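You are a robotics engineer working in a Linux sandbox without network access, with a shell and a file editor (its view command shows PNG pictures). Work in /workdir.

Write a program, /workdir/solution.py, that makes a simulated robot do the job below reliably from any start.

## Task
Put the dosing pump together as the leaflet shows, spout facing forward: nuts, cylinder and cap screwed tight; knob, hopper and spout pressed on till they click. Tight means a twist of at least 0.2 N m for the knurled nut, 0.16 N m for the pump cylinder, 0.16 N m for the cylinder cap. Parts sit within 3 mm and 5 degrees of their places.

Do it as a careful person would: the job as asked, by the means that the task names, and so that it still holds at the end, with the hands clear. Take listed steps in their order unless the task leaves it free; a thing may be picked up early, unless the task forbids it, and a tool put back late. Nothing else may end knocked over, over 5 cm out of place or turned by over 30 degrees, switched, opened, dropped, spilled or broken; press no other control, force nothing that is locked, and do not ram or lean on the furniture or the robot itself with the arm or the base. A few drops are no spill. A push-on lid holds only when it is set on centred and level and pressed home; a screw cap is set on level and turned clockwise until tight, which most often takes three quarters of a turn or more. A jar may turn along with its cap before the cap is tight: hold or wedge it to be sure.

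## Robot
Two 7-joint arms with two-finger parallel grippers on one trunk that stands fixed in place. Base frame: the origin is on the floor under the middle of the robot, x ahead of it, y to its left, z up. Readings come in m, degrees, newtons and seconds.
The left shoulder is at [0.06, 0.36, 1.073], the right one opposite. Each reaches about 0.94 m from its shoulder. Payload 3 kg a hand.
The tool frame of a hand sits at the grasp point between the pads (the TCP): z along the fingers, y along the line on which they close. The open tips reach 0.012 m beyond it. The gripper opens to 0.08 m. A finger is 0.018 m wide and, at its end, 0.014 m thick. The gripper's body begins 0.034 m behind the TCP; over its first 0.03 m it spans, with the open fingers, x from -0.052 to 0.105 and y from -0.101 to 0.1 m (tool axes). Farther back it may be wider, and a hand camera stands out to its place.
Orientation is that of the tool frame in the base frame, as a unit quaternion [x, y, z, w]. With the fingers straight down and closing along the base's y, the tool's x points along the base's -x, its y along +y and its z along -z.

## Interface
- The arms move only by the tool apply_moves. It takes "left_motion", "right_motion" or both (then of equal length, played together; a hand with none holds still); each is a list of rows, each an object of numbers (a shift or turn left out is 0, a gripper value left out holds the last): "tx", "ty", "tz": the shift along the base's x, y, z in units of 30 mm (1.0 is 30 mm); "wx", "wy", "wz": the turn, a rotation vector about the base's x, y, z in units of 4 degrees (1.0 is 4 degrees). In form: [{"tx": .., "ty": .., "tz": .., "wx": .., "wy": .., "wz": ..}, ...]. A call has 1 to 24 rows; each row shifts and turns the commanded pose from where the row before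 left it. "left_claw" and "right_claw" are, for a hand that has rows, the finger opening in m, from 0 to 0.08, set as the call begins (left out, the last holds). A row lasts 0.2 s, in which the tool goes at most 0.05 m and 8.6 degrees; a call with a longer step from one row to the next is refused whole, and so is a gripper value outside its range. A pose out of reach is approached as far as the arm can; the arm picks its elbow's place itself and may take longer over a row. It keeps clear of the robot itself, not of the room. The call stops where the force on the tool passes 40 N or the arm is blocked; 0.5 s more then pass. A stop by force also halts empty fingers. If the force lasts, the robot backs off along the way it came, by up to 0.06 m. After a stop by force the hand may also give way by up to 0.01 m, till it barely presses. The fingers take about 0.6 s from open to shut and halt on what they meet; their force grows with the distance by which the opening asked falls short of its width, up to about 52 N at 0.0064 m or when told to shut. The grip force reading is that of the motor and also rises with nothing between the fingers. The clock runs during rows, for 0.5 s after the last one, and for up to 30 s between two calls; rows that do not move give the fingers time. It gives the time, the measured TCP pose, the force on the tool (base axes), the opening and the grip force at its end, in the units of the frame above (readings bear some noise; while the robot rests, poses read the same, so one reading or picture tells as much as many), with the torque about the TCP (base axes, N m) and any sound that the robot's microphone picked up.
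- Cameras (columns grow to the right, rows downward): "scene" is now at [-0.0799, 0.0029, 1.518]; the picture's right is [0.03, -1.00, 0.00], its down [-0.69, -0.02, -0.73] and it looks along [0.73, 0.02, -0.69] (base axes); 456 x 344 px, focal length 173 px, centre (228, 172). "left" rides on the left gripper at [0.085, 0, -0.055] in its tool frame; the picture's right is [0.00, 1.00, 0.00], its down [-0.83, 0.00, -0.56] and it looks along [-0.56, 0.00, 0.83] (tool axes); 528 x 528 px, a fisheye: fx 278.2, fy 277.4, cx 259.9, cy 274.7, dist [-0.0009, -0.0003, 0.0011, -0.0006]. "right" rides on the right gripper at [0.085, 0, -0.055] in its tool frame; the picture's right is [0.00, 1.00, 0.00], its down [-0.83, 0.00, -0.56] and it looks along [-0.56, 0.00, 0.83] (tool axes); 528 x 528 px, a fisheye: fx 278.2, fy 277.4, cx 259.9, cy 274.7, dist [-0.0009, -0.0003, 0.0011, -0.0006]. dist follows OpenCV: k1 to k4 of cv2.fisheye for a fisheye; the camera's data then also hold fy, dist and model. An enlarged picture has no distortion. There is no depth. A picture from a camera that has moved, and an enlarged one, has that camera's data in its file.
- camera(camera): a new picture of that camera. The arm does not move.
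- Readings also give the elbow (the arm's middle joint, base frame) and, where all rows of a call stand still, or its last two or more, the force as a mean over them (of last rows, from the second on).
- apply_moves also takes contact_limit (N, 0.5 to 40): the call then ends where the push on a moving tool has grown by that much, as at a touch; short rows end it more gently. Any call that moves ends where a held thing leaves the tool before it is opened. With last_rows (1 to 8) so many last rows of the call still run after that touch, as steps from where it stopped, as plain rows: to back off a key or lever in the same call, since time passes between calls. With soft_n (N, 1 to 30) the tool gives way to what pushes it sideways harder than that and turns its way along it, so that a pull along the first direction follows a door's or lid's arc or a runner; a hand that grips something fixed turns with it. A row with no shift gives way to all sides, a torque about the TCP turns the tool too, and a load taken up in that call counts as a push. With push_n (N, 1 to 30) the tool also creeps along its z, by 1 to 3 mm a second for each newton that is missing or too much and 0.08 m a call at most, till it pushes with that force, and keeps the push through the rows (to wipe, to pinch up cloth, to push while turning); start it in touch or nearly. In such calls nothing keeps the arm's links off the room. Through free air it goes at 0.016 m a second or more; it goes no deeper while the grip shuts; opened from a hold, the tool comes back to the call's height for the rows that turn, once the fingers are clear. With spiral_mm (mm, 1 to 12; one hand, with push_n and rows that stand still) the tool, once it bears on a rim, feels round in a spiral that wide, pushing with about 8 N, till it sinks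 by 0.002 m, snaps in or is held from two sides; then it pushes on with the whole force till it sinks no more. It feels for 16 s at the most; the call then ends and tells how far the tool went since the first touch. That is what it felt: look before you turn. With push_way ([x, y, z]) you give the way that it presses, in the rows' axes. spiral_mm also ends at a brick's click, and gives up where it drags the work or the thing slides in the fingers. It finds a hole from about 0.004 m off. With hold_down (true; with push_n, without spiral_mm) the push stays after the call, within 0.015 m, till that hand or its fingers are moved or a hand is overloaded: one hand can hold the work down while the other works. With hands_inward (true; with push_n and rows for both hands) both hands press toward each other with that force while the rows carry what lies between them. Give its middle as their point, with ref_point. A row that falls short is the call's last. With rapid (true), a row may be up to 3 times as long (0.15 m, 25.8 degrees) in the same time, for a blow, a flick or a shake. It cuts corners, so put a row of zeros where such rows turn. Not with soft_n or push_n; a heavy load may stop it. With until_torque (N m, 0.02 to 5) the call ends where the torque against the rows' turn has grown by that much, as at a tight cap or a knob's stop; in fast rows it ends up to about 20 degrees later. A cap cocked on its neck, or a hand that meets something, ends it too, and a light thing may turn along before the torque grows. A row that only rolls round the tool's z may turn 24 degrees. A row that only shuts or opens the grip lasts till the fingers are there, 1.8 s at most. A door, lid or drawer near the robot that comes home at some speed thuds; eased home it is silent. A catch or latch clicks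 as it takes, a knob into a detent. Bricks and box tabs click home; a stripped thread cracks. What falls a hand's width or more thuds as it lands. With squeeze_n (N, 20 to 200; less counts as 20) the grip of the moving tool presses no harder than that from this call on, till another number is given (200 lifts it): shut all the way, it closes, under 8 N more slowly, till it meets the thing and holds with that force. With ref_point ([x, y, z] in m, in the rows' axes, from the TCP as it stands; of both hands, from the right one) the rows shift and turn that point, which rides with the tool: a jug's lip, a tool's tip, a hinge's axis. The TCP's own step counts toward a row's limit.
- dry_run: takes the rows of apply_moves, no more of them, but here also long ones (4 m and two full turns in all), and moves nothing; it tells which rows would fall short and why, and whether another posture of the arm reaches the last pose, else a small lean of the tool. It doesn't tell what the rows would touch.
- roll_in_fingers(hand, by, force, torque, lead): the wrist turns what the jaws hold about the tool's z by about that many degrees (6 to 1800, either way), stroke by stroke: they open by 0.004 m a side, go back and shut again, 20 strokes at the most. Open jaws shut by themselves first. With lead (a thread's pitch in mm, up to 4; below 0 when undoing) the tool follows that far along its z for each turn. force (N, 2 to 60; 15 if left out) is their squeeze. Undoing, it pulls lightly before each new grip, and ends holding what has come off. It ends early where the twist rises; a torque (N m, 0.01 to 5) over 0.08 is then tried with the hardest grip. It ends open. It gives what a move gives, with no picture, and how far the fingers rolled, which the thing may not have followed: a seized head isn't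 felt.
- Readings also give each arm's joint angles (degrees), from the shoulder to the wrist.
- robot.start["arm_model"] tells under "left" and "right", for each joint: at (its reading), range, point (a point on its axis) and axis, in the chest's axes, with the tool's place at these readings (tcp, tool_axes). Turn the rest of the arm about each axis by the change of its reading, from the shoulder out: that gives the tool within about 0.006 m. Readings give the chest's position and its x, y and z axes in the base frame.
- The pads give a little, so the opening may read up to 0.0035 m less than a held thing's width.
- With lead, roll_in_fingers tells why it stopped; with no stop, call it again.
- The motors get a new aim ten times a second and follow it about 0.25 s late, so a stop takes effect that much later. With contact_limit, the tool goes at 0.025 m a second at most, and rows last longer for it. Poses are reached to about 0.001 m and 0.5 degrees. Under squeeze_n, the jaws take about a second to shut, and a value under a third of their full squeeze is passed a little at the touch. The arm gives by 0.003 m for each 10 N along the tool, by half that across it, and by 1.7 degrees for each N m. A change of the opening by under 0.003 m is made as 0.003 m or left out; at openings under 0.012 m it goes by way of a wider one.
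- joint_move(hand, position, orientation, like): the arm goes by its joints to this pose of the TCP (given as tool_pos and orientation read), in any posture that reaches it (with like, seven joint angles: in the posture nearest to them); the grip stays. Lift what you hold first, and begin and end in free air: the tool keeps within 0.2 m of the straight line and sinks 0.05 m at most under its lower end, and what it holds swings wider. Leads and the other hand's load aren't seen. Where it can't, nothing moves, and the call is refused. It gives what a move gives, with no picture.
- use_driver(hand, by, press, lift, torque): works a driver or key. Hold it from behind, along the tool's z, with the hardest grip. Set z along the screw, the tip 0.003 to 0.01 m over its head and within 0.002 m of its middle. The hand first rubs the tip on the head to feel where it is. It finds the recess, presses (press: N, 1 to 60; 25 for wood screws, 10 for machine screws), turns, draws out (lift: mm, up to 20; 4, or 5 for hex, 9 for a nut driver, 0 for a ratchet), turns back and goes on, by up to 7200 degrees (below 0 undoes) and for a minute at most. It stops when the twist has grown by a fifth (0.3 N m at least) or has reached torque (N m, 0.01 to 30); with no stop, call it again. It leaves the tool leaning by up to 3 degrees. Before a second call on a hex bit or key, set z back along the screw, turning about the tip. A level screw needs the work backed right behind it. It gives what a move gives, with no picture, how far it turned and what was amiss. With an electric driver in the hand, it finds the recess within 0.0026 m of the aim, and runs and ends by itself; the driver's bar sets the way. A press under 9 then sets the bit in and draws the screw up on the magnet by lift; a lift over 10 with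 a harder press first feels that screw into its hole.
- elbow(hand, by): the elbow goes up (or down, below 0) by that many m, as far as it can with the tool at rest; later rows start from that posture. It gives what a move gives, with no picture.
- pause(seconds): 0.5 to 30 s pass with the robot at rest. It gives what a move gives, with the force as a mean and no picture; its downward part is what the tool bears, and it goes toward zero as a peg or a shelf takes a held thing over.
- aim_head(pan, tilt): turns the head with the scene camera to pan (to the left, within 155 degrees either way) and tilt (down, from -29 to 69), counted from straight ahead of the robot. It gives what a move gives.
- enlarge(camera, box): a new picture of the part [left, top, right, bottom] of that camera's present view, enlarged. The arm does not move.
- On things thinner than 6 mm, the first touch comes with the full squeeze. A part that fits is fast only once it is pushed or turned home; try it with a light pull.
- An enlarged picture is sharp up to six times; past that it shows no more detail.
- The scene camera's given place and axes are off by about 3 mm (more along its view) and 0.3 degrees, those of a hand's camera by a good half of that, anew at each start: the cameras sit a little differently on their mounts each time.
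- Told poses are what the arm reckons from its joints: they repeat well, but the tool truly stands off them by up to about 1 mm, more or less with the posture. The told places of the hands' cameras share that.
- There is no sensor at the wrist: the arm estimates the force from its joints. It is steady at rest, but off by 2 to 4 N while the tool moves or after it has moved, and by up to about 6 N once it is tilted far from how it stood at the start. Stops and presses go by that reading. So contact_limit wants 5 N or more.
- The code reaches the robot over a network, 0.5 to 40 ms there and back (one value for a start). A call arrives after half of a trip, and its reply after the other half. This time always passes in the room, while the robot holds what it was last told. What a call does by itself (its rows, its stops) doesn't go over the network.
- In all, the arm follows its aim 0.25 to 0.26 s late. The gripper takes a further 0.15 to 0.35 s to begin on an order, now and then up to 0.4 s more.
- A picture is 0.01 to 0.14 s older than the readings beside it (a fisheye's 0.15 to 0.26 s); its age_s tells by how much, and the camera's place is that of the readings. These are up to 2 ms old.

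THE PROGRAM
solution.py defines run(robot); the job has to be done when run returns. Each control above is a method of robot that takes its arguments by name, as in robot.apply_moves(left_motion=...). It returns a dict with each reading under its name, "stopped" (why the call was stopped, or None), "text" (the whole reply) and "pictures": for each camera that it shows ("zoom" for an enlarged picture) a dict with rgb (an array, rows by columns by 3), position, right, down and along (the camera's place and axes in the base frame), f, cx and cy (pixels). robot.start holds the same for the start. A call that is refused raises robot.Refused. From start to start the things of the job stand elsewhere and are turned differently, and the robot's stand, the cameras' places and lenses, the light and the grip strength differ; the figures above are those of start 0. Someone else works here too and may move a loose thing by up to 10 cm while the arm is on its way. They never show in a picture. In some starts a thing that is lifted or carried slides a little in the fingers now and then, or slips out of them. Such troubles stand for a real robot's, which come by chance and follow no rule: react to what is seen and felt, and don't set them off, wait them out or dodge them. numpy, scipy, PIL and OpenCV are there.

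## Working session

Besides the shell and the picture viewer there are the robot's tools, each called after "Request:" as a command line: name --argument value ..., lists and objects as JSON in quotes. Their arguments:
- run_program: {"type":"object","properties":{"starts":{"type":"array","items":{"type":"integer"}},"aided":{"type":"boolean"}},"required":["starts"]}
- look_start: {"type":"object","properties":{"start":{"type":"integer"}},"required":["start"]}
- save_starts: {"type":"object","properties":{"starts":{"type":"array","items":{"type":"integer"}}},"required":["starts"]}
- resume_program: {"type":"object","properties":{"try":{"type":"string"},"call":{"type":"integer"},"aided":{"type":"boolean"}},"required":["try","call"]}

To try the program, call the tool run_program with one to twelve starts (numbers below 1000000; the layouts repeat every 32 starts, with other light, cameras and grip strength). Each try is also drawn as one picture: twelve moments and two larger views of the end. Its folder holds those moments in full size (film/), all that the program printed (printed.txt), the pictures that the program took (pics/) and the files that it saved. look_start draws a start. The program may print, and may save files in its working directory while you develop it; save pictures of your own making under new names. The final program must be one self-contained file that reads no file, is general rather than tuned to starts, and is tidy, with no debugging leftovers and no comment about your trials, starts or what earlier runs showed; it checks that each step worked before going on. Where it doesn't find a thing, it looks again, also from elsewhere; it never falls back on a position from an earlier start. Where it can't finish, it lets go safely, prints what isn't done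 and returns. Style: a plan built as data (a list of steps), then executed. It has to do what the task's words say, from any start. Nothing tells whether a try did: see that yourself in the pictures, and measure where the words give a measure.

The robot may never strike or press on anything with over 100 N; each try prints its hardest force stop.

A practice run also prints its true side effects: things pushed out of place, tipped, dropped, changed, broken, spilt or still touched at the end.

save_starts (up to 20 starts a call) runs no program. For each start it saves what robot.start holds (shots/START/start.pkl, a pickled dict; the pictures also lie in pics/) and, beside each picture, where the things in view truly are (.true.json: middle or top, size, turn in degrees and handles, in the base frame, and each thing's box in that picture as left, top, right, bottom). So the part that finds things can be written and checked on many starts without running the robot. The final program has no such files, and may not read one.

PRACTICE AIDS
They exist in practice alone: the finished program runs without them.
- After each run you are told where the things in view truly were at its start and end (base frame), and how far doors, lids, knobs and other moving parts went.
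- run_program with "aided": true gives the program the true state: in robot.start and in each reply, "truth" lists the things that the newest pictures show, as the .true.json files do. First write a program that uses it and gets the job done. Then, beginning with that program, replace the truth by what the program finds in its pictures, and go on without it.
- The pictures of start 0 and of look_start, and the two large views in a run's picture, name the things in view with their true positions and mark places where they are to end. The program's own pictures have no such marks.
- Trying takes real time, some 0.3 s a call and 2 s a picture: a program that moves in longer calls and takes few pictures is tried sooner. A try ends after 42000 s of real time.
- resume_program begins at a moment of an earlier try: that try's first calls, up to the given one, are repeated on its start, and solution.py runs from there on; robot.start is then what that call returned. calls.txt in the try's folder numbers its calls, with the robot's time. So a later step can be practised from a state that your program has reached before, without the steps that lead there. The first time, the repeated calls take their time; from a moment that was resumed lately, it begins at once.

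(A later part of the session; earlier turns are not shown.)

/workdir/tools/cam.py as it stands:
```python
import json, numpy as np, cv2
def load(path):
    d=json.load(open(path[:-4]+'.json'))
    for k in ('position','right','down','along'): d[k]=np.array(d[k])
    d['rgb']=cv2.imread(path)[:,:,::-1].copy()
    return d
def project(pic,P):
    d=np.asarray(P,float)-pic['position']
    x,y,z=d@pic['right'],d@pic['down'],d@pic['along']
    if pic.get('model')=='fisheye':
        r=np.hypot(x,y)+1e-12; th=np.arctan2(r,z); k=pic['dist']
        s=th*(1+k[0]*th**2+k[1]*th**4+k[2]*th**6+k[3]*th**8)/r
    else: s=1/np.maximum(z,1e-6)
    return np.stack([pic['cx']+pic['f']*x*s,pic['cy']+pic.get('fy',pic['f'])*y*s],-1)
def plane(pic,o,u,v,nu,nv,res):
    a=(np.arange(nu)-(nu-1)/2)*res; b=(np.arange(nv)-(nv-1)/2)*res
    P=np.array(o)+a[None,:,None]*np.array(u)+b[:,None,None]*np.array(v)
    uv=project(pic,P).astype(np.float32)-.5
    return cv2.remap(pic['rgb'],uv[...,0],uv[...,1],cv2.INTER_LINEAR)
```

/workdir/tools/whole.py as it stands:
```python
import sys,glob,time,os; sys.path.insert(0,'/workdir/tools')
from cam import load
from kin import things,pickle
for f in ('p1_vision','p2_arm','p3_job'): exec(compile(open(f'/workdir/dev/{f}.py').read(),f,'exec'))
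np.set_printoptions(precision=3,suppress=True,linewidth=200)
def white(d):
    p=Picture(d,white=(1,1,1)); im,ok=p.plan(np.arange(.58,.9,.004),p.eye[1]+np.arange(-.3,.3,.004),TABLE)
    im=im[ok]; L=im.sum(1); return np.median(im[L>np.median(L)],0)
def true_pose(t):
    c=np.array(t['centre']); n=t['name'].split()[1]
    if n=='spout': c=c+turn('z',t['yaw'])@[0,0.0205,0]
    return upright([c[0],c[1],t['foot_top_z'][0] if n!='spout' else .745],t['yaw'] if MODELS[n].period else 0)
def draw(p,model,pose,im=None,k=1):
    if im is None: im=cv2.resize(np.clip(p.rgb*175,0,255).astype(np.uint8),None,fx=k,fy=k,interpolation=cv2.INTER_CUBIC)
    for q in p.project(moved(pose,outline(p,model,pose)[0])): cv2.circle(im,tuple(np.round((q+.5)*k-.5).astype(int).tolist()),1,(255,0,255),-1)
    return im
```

```bash
cd /workdir && ls && ls tries 2>/dev/null | tail -30 && cat tools/t_stray.py && cat dev/x19.py && cat tools/drops.py && cat tools/rep.py
```

```text
bak
data
dev
pics
runs
shots
solution.py
start0
tools
# t_stray.py MODE(pair|scan|none) [kinds or indices]   (none = looks for a kind that isn't there)
import os; os.environ['OMP_NUM_THREADS']=os.environ['OPENBLAS_NUM_THREADS']='1'
exec(open('/workdir/tools/drops.py').read())
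cv2.setNumThreads(1)
if os.environ.get('X'): exec(open(os.environ['X']).read())
from multiprocessing import Pool
REFS=pickle.load(open('/workdir/data/refs.pkl','rb'))
mode=sys.argv[1]; sel=sys.argv[2].split(',') if len(sys.argv)>2 else None
def right(m,pose,ref,tol):
    ch=inverse(ref)@pose
    return np.linalg.norm(middle_of(m,pose)-middle_of(m,ref))<tol and (not m.coat or tilt_of(ch)<15) and (not m.nozzle or abs(yaw_of(ch))<20)
def one(i):
    run,k,n,c,t,y=DROPS[i]; m=MODELS[k]; t0=time.process_time(); ref=REFS[DROPS[i][:3]]; mid=middle_of(m,ref); _,b,h,tr=shot(run,n)
    twins=[q.pose for q in b.loose if q.kind==k]
    new=lambda pose: all(apart(middle_of(m,pose),middle_of(m,q))>.012 for q in twins)
    if mode=='scan':
        area=around(b.last_seen[k],.17); area[0]=np.clip(area[0],b.front,b.back+.05)
        halves = [[(low, (low + high) / 2), ((low + high) / 2, high)] for low, high in area]
        tiles = [np.array([xs, ys]) for xs in halves[0] for ys in halves[1]]
        fs=[s for j,tile in enumerate(tiles) for s in detect_stray([shot(run,n+1+j)[0]],m,tile,b.floor,new,1)]
        good=lambda pose: apart(middle_of(m,pose),mid)<.02; p=shot(run,n+5)[0]
    else:
        ps=[shot(run,n+j)[0] for j in (6,5)]; p=ps[0]
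        if mode=='none':
            ks=[x for x in GRIPS if not MODELS[x].length and not any(x in u['name'].split()[-1] and apart(u['centre'],c)<.07 for u in tr)]
            k=ks[i%len(ks)]; m=MODELS[k]; new=lambda pose: True
        fs=detect_stray(ps,m,around(mid+[.008,-.007,0],.025),b.floor,new,3); good=lambda pose: mode!='none' and right(m,pose,ref,.004)
    w=best(fs,'merit'); g=max([s.merit for s in fs if good(s.pose)],default=0); f=max([s.merit for s in fs if not good(s.pose)],default=0)
    return i,good(w.pose),f"{i} {k} {t}: true {g:.0f} false {f:.0f} best @{tilt_of(w.pose):.0f} err {np.round((middle_of(m,w.pose)-mid)*1e3)} col {w.colour:.2f}",label(draw(p,m,w.pose),f'{i} {k} {t}\n{w.merit:.0f} @{tilt_of(w.pose):.0f}'),time.process_time()-t0,g,f,k
ids=[i for i,d in sorted(enumerate(DROPS),key=lambda d:d[1][1]) if d[:3] in REFS and (not sel and i not in (12,37,53) or sel and (d[1] in sel or str(i) in sel))]
with Pool(2) as P: R=P.map(one,ids,1)
if mode=='none':
    for k in sorted({r[7] for r in R}): print(k,sorted(round(r[6]) for r in R if r[7]==k))
    sheet([r[3] for r in sorted(R,key=lambda r:-r[6])[:12]],6); sys.exit()
bad=[r for r in R if not r[1] or os.environ.get('ALL')]
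for r in bad: print(r[2])
print(f'{sum(r[1] for r in R)}/{len(R)} right; cpu {np.mean([r[4] for r in R]):.1f}s each')
print('ok:',' '.join(f"{r[0]}{DROPS[r[0]][1][:3]}:{r[5]:.0f}/{r[6]:.0f}" for r in R if r[1]))
if bad: sheet([r[3] for r in bad],6)
# practice experiment: open the fingers on the way, and take pictures of where the parts come to lie
def _truths(kind): return [t for t in _G['truth'] or [] if kind in t['name'].split()[-1]]
def _drop(step, bench, rng):
    kind = step.kind; hand = step.take(bench); load = hand.load
    hover = raised(bench.stand @ raised(load.goal, (step.entry - step.release) * MM), 25 * MM)
    play = hand.play
    def cut(rows, **options):
        k = int(rng.integers(1, max(2, len(rows) - 2)))
        play(rows[:k])
        hand.read(hand.robot.apply_moves(**{f'{hand.side}_motion': (rows[k:k + 4] + [{}] * 2), f'{hand.side}_claw': min(0.08, hand.width + 0.016)}))
        hand.aim = hand.pose.copy()
    hand.play = cut
    try: hand.travel(hover @ inverse(load.grip))
    finally: del hand.play
    hand.load = None; bench.last_seen[kind] = place_of(hand.pose); origin = place_of(load.part.pose)
    hand.rise(0.03, still=2)
    hand = bench.overlook(bench.last_seen[kind]); first = _G['pic'] + 1
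    hand.view()
    known = [middle_of(p.model, p.pose) for p in bench.loose if p.kind == kind]
    ts = [t for t in _truths(kind) if all(apart(t['centre'], k) > 0.008 for k in known)]
    area = around(bench.last_seen[kind], 0.17); area[0] = np.clip(area[0], bench.front, bench.back + 0.05)
    heights = np.array([TABLE, TRAY + MODELS[kind].height]) / MM
    halves = [[(low, (low + high) / 2), ((low + high) / 2, high)] for low, high in area]
    for xs in halves[0]:
        for ys in halves[1]: hand.closeup(lattice(*(np.array([xs, ys]) + (-0.02, 0.02)) / MM, heights))
    if not ts: log('DATA', kind, first, 'LOST'); print('lost', kind); return
    t = ts[0]; c = np.array(t['centre']); r = MODELS[kind].height / 2 + 0.035
    if c[2] < 0.7: log('DATA', kind, first, 'FLOOR'); print('floor', kind); return
    hand.closeup(c + lattice((-r / MM, r / MM), (-r / MM, r / MM), 0))
    tilt, size = t['tilt'], max(t['size']) / 2
    bench.loose.append(Part(kind, upright((c[0], c[1], c[2] - MODELS[kind].height / 2)), stray=True))
    hand = bench.use(min(bench.hands, key=lambda h: apart(h.shoulder, c) - 0.1 * (h is bench.busy)))
    place = c + (0, 0, 0.075); yaw = hand.easy_yaw(place) + rng.uniform(-100, 100)
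    poses = np.array([frame(place + UP * z, pointing(yaw)) for z in np.arange(0, 0.2, 0.01)])
    ok = (gaps(carried(poses, np.vstack([BODY_POINTS, finger_points(0.05)])), bench.posts()) > 0.015)
    hand.travel(poses[np.argmax(ok)], claw=min(0.08, GRIPS[kind].width * MM + 0.012))
    r = MODELS[kind].height / 2 + 0.025
    hand.closeup(c + lattice((-r / MM, r / MM), (-r / MM, r / MM), 0))
    log('DATA', kind, first, t['centre'], t['tilt'], t['yaw'], 'from', _mm(bench.last_seen[kind], 0))
    _print(kind[:3], t['tilt'], round(apart(c, bench.last_seen[kind]) / MM), end='; ')
def _run(robot):
    bench = Bench(robot); _G['bench'] = bench
    for step in _FULL[:3]: carry_out(step, bench, robot.Refused)
    rng = np.random.default_rng(int(abs(bench.stand[0, 3]) * 1e6))
    for step in _FULL[3:]:
        if step.kind in ('gasket', 'cover'):
            carry_out(step, bench, robot.Refused); continue
        log(f'=== step {_FULL.index(step)}: test {step.kind}')
        for attempt in range(2):
            try:
                if attempt: bench.recover()
                if bench.busy.load: set_down(bench, bench.busy)
                if bench.missing(step.kind): break
                _drop(step, bench, rng); break
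            except (Setback, robot.Refused) as e:
                log('before', step.kind, str(e)[:60])
ATTEMPTS = 3
# the forced drops with truth: run, kind, first picture, centre, tilt, yaw
exec(open('/workdir/tools/rep.py').read())
import re
DROPS=[]
for f in sorted(glob.glob('/workdir/runs/*/log.txt')):
    if int(f.split('/')[-2][:3]) not in (38,39): continue
    for k,n,c,t,y in re.findall(r'DATA (\w+) (\d+) (\[.*?\]) (\d+) (\S+) from',open(f).read()):
        DROPS.append((f.split('/')[-2],k,int(n),np.array(eval(c)),int(t),float(y)))
def sheet(ims,cols,out='/tmp/m.png'):
    while len(ims)%cols: ims.append(ims[0]*0)
    cv2.imwrite(out,np.vstack([np.hstack(ims[i:i+cols]) for i in range(0,len(ims),cols)]))
def label(im,s,size=190):
    im=np.ascontiguousarray(cv2.resize(im,(size,size),interpolation=cv2.INTER_AREA)[:,:,::-1])
    for i,l in enumerate(s.split('\n')): cv2.putText(im,l,(2,11+12*i),0,0.4,(0,255,255),1)
    return im
def raw(p): return np.clip(p.rgb*175,0,255).astype(np.uint8)
# replay helpers: load a picture saved by the hook
exec(open('/workdir/tools/whole.py').read())
_h=open('/workdir/dev/hook.py').read()
exec(_h[_h.index('def _restore'):_h.index('def _flush')])
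def shot(run,n):
    d=pickle.load(open(glob.glob(f'/workdir/runs/{run}/v/{n:03d}.pkl')[0] if isinstance(n,int) else n,'rb'))
    d['data']['rgb']=cv2.imdecode(d['data']['rgb'],1)
    b=_restore(None,d['state']); h=getattr(b,d['side'])
    return Picture(d['data'],d['pose'],h.white).behind([Placed(Gripper(h.width),h.pose)]),b,h,d['truth']
```

```bash
cd /workdir; cat tools/dev.sh tools/mk.sh tools/lg.sh tools/ed.py
```

```text
#!/bin/bash
# dev.sh [last_step] [resume_pickle]
cd /workdir; cat dev/p1_vision.py dev/p2_arm.py dev/p3_job.py dev/hook.py > solution.py
[ -n "$1" ] && echo "LAST = $1" >> solution.py
[ -n "$2" ] && echo "RESUME = '$2'" >> solution.py
python3 -c "import ast;ast.parse(open('/workdir/solution.py').read())"
#!/bin/bash
# mk.sh files... -> solution.py
cat "$@" > /workdir/solution.py
#!/bin/bash
# lg.sh run first_step [last_step] [maxlines]
a=$2; b=$((${3:-$2}+1))
awk -v a="=== step $a:" -v b="=== step $b:" 'index($0,a){p=1} index($0,b){p=0} p' /workdir/runs/$1/log.txt | sed -E 's/ stops so far[^s]*st at [0-9]+ N//; s/stopped in row ([0-9]+) \([a-z]+ hand\): the force on the tool changed.*/STOP-contact r\1/; s/; the commanded pose is now.*//; s/\(the readings are from.*//; s/ apply / /; s/ ez[0-9.]+//; s/^\[ *([0-9]+) +([0-9]+)\.[0-9]\] +/\1 /; s/contact_limit/cl/; s/squeeze_n/sq/; s/[{}'"'"']//g; s/ col 0.00//; s/ tilt 0$//; s/, /,/g; s/ (left|right) (closeup|view) f[0-9]+//' | awk '/picture/{pic=$3; next} {if(pic!="" && /fit/){printf "p%s ",pic; pic=""} print}' | cut -c1-${W:-210} | head -${4:-200}
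def edit(path, *pairs):
    p=open(path).read()
    for a,b in zip(pairs[::2],pairs[1::2]):
        assert p.count(a)==1,(p.count(a),a)
        p=p.replace(a,b)
    open(path,'w').write(p)
P1,P2,P3=[f'/workdir/dev/{f}.py' for f in ('p1_vision','p2_arm','p3_job')]
```

```bash
cd /workdir; ls runs | tail -40 | tr '\n' ' '; grep -h ">>> Setback" runs/03[3-8]*/log.txt | sed -E 's/.*>>> Setback in //' | cut -c1-150 | sort | uniq -c | sort -rn | head -50; cat tools/t_plan2.py; cat tools/whole.py
```

```text
030_start4 030_start6 030_start9 031_start9 032_start10 032_start4 032_start6 032_start9 033_start1 033_start13 033_start25 033_start8 034_start2 034_start3 034_start5 034_start7 035_start0 035_start17 035_start29 035_start9 036_start1 036_start12 036_start13 036_start23 036_start28 036_start3 036_start30 036_start8 037_start16 037_start17 037_start21 037_start26 038_start32 038_start33 038_start34 038_start35 038_start36 038_start37 038_start38 038_start39      28 turning the spout to face forward: the spout doesn't face forward
      5 setting the cylinder in and screwing it tight: no hand gets at the cylinder
      5 setting the cover in: no hand can take the cover to its place
      4 setting the gasket in: no hand can take the gasket to its place
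      4 setting the cylinder in and screwing it tight: the cylinder is nowhere to be seen
      3 setting the cover in: the cover didn't go in
      2 turning the spout to face forward: the jaws shut to 0 mm instead of 18 mm
      2 setting the piston in: the piston is nowhere to be seen
      2 setting the piston in: the piston is not where it was
      1 setting the seat in on the IN side: the seat is not where it was
      1 setting the piston in: stopped in row 4 (right hand): the held thing left the tool; the commanded pose is now the measured one
      1 setting the nut in on the OUT side and screwing it tight: stopped in row 3 (right hand): the held thing left the tool; the commanded pose is now the m
      1 setting the nut in on the IN side and screwing it tight: the nut didn't come tight
      1 setting the knob in and pressing it on: the knob is not where it was
      1 setting the hopper in on the IN side and pressing it on: stopped in row 3 (right hand): the held thing left the tool; the commanded pose is now the me
      1 setting the gasket in: stopped in row 5 (left hand): the held thing left the tool; the commanded pose is now the measured one
      1 setting the cylinder in and screwing it tight: stopped in row 4 (right hand): the held thing left the tool; the commanded pose is now the measured one
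      1 setting the cylinder in and screwing it tight: stopped in row 14 (right hand): the held thing left the tool; the commanded pose is now the measured on
# mock robot: checks the planning (no physics, no vision). usage: t_plan2.py [starts]; env DROP=n random fallen poses per start
exec(open('/workdir/tools/whole.py').read())
exec(open('/workdir/tools/ik.py').read().split("if __name__")[0]) if os.environ.get('IK') else None
class Mock:
    class Refused(Exception): pass
    def __init__(s,i):
        s.start=pickle.load(open(f'/workdir/shots/{i}/start.pkl','rb')); s.r={k:v for k,v in s.start.items() if k!='pictures'}; s.t=0; s.T=things(i); s.calls=0
        s.P={h:frame(s.r[h+'_tool_pos'],Rotation.from_quat(s.r[h+'_orientation']).as_matrix()) for h in ('left','right')}
        s.stand=true_pose([t for t in s.T if 'stand' in t['name']][0]); s.stud=None; s.worst={}; s.drags=[]; s.step=''; s.next_width=None
    def w(s,k,v):
        if v<s.worst.get(k,(9e9,))[0]: s.worst[k]=(v,s.step)
    def apply_moves(s,**k):
        side='left' if 'left_motion' in k else 'right'; h=getattr(s.b,side); rows=k[side+'_motion']; assert 1<=len(rows)<=24; s.calls+=1
        if side+'_claw' in k:
            c=k[side+'_claw']
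            if c==0 and s.next_width is not None: c,s.next_width=s.next_width,None
            s.stud=abs(c-7.5*MM)<1e-9
            s.r[side+'_width']=c; s.t+=.6
        for r in rows:
            v=np.array([r.get(x,0) for x in ROW_KEYS],float); sh=v[:3]*.03; ro=v[3:]*4
            assert np.linalg.norm(sh)<=.05 and (np.linalg.norm(ro)<=8.6 or (abs(ro[2])<=24.001 and not sh.any()))
            s.t+=max(.2,np.linalg.norm(sh)/.025 if 'contact_limit' in k else 0)
            P=s.P[side]
            if s.stud and np.hypot(*sh[:2])>1e-4:
                c=flat(s.stand[:2,3]); a=flat(s.stand[:2,0]); g=flat(P[:2,3]); sd=np.sign(((g-c)/a).real); w=flat(sh)/abs(flat(sh))
                e=w*np.exp(2j*np.arctan(np.tan(np.angle(a*sd/w)/2)*np.exp(-abs(flat(sh))/.2))); c=c+.093*a*sd+flat(sh)-.093*e
                s.stand=upright((c.real,c.imag,TABLE),np.degrees(np.angle(e*sd)))
            s.P[side]=P=frame(P[:3,3]+sh,Rotation.from_rotvec(np.radians(ro)).as_matrix()@P[:3,:3])
            s.w('reach',h.reach_to_spare(P)*1e3); s.w('roll',164-abs(h.roll(P)))
            posts=s.b.posts(); posts=posts[np.hypot(*(posts[:,:2]-P[:2,3]).T)>.012]
            if len(posts) and not s.stud: s.w('gap',gaps(moved(P,BODY_POINTS),posts)*1e3)
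            s.w('ground',s.b.headroom(moved(P,BODY_POINTS))*1e3)
        s.t+=.5
        s.r[side+'_tool_pos']=P[:3,3]; s.r[side+'_orientation']=Rotation.from_matrix(P[:3,:3]).as_quat(); s.r[side+'_joint angles']=[0]*6+[h.roll(P)*h.sign-45]
        r=dict(s.r,stopped=None,text='')
        if 'contact_limit' not in k and len(rows)==1 and -.2<rows[0].get('tz',0)<-.1 and not h.load: r['heard']='snap'
        return r
    def roll_in_fingers(s,**k): s.t+=13; return dict(s.r,stopped='torque asked for')
_close=Hand.close_on
def close_on(self,width,squeeze): self.robot.next_width=width; _close(self,width,squeeze)
Hand.close_on=close_on; Hand.calibrate=lambda s:None; Hand.view=lambda s:None
class Eye: eye=np.zeros(3)
def setup(i):
    m=Mock(i); b=m.b=Bench(m)
    b.note_front=lambda p:setattr(b,'front',FRONT[i])
    def note_tray(side,p):
        if side=='left': q=true_pose([t for t in m.T if 'gasket' in t['name']][0])
        else: q=upright(true_pose([t for t in m.T if 'knob' in t['name']][0])[:3,3],[t for t in m.T if 'spout' in t['name']][0]['yaw'])@frame((-.033,0,0))
        q[2,3]=TABLE; b.trays[side]=q
        b.terraces += [(q, 281 * MM, 241 * MM, TABLE + 11 * MM), (q, 264 * MM, 224 * MM, TRAY)]
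        return q
    b.note_tray=note_tray
    b.scan=lambda h,kinds,a,stray=False:b.loose.extend(Part(t['name'].split()[1],true_pose(t)) for t in m.T if t['name'].split()[1] in kinds)
    def find_stand():
        next(b.lookouts((.75,.06) if b.stand is None else place_of(b.stand))); b.stand=m.stand.copy(); m.drags.append((*m.stand[:2,3].round(3).tolist(),round(yaw_of(m.stand))))
    b.find_stand=find_stand; b.measure_loose=b.measure_load=lambda *a,**k:None; b.measure_stand=lambda *a,**k:Eye
    b.inspect=lambda h,p:b.stand@p.pose
    return m,b
fit=lambda *a,**k:Sighting(a[2],0,0)
LOG=[]
_choose,_best_move,_pick=Mount.choose,best_move,pick_up
def choose(self,bench,part):
    c=_choose(self,bench,part)
    if c[0]>LIMIT and not part.fallen: LOG.append(f'{part.kind[:4]}:{c[1].side[0]}{lean_of(c[2]):.0f}={c[0]:.0f}' if len(c)>1 else f'{part.kind[:4]}:none')
    return c
def best_move(bench,part,posts):
    c=_best_move(bench,part,posts); LOG.append(f'[mv {part.kind[:4]} t{tilt_of(part.pose):.0f} '+(f'{c[1].side[0]} l{lean_of(part.pose@c[2]):.0f} w{c[2][2,3]/MM:.0f} ={c[0]:.0f}]' if c[1] else 'none]')); return c
Mount.choose=choose; LIMIT=9
def go(i):
    m,b=setup(i); LOG.clear(); t0=time.process_time()
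    for st in PLAN:
        m.step=getattr(st,'kind',type(st).__name__)[:4]
        try: st.do(b)
        except Setback as e: LOG.append(f'FAIL {m.step} {e}'); break
    print(i,f't{m.t:.0f} cpu{time.process_time()-t0:.0f} n{len(m.drags)-1}',m.drags[-1],' '.join(f'{k}{v[0]:.0f}({v[1]})' for k,v in m.worst.items()),*LOG,flush=True)
FRONT={}
for i in range(32):
    d=pickle.load(open(f'/workdir/shots/{i}/start.pkl','rb'))['pictures']['scene']; p=Picture(d,white=(1,1,1))
    im,_=p.plan(np.array([.49,.50,.535,.55,.59,.6]),np.arange(-.1,.1,.005),TABLE); v=np.median(im.sum(-1),1)
    FRONT[i]=.52 if abs(v[2:4].mean()-v[4:].mean())<abs(v[2:4].mean()-v[:2].mean()) else .57
if __name__=='__main__':
    for i in (map(int,sys.argv[1:]) if sys.argv[1:] else range(32)): go(i)
import sys,glob,time,os; sys.path.insert(0,'/workdir/tools')
from cam import load
from kin import things,pickle
for f in ('p1_vision','p2_arm','p3_job'): exec(compile(open(f'/workdir/dev/{f}.py').read(),f,'exec'))
np.set_printoptions(precision=3,suppress=True,linewidth=200)
def white(d):
    p=Picture(d,white=(1,1,1)); im,ok=p.plan(np.arange(.58,.9,.004),p.eye[1]+np.arange(-.3,.3,.004),TABLE)
    im=im[ok]; L=im.sum(1); return np.median(im[L>np.median(L)],0)
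def true_pose(t):
    c=np.array(t['centre']); n=t['name'].split()[1]
    if n=='spout': c=c+turn('z',t['yaw'])@[0,0.0205,0]
    return upright([c[0],c[1],t['foot_top_z'][0] if n!='spout' else .745],t['yaw'] if MODELS[n].period else 0)
def draw(p,model,pose,im=None,k=1):
    if im is None: im=cv2.resize(np.clip(p.rgb*175,0,255).astype(np.uint8),None,fx=k,fy=k,interpolation=cv2.INTER_CUBIC)
    for q in p.project(moved(pose,outline(p,model,pose)[0])): cv2.circle(im,tuple(np.round((q+.5)*k-.5).astype(int).tolist()),1,(255,0,255),-1)
    return im
```

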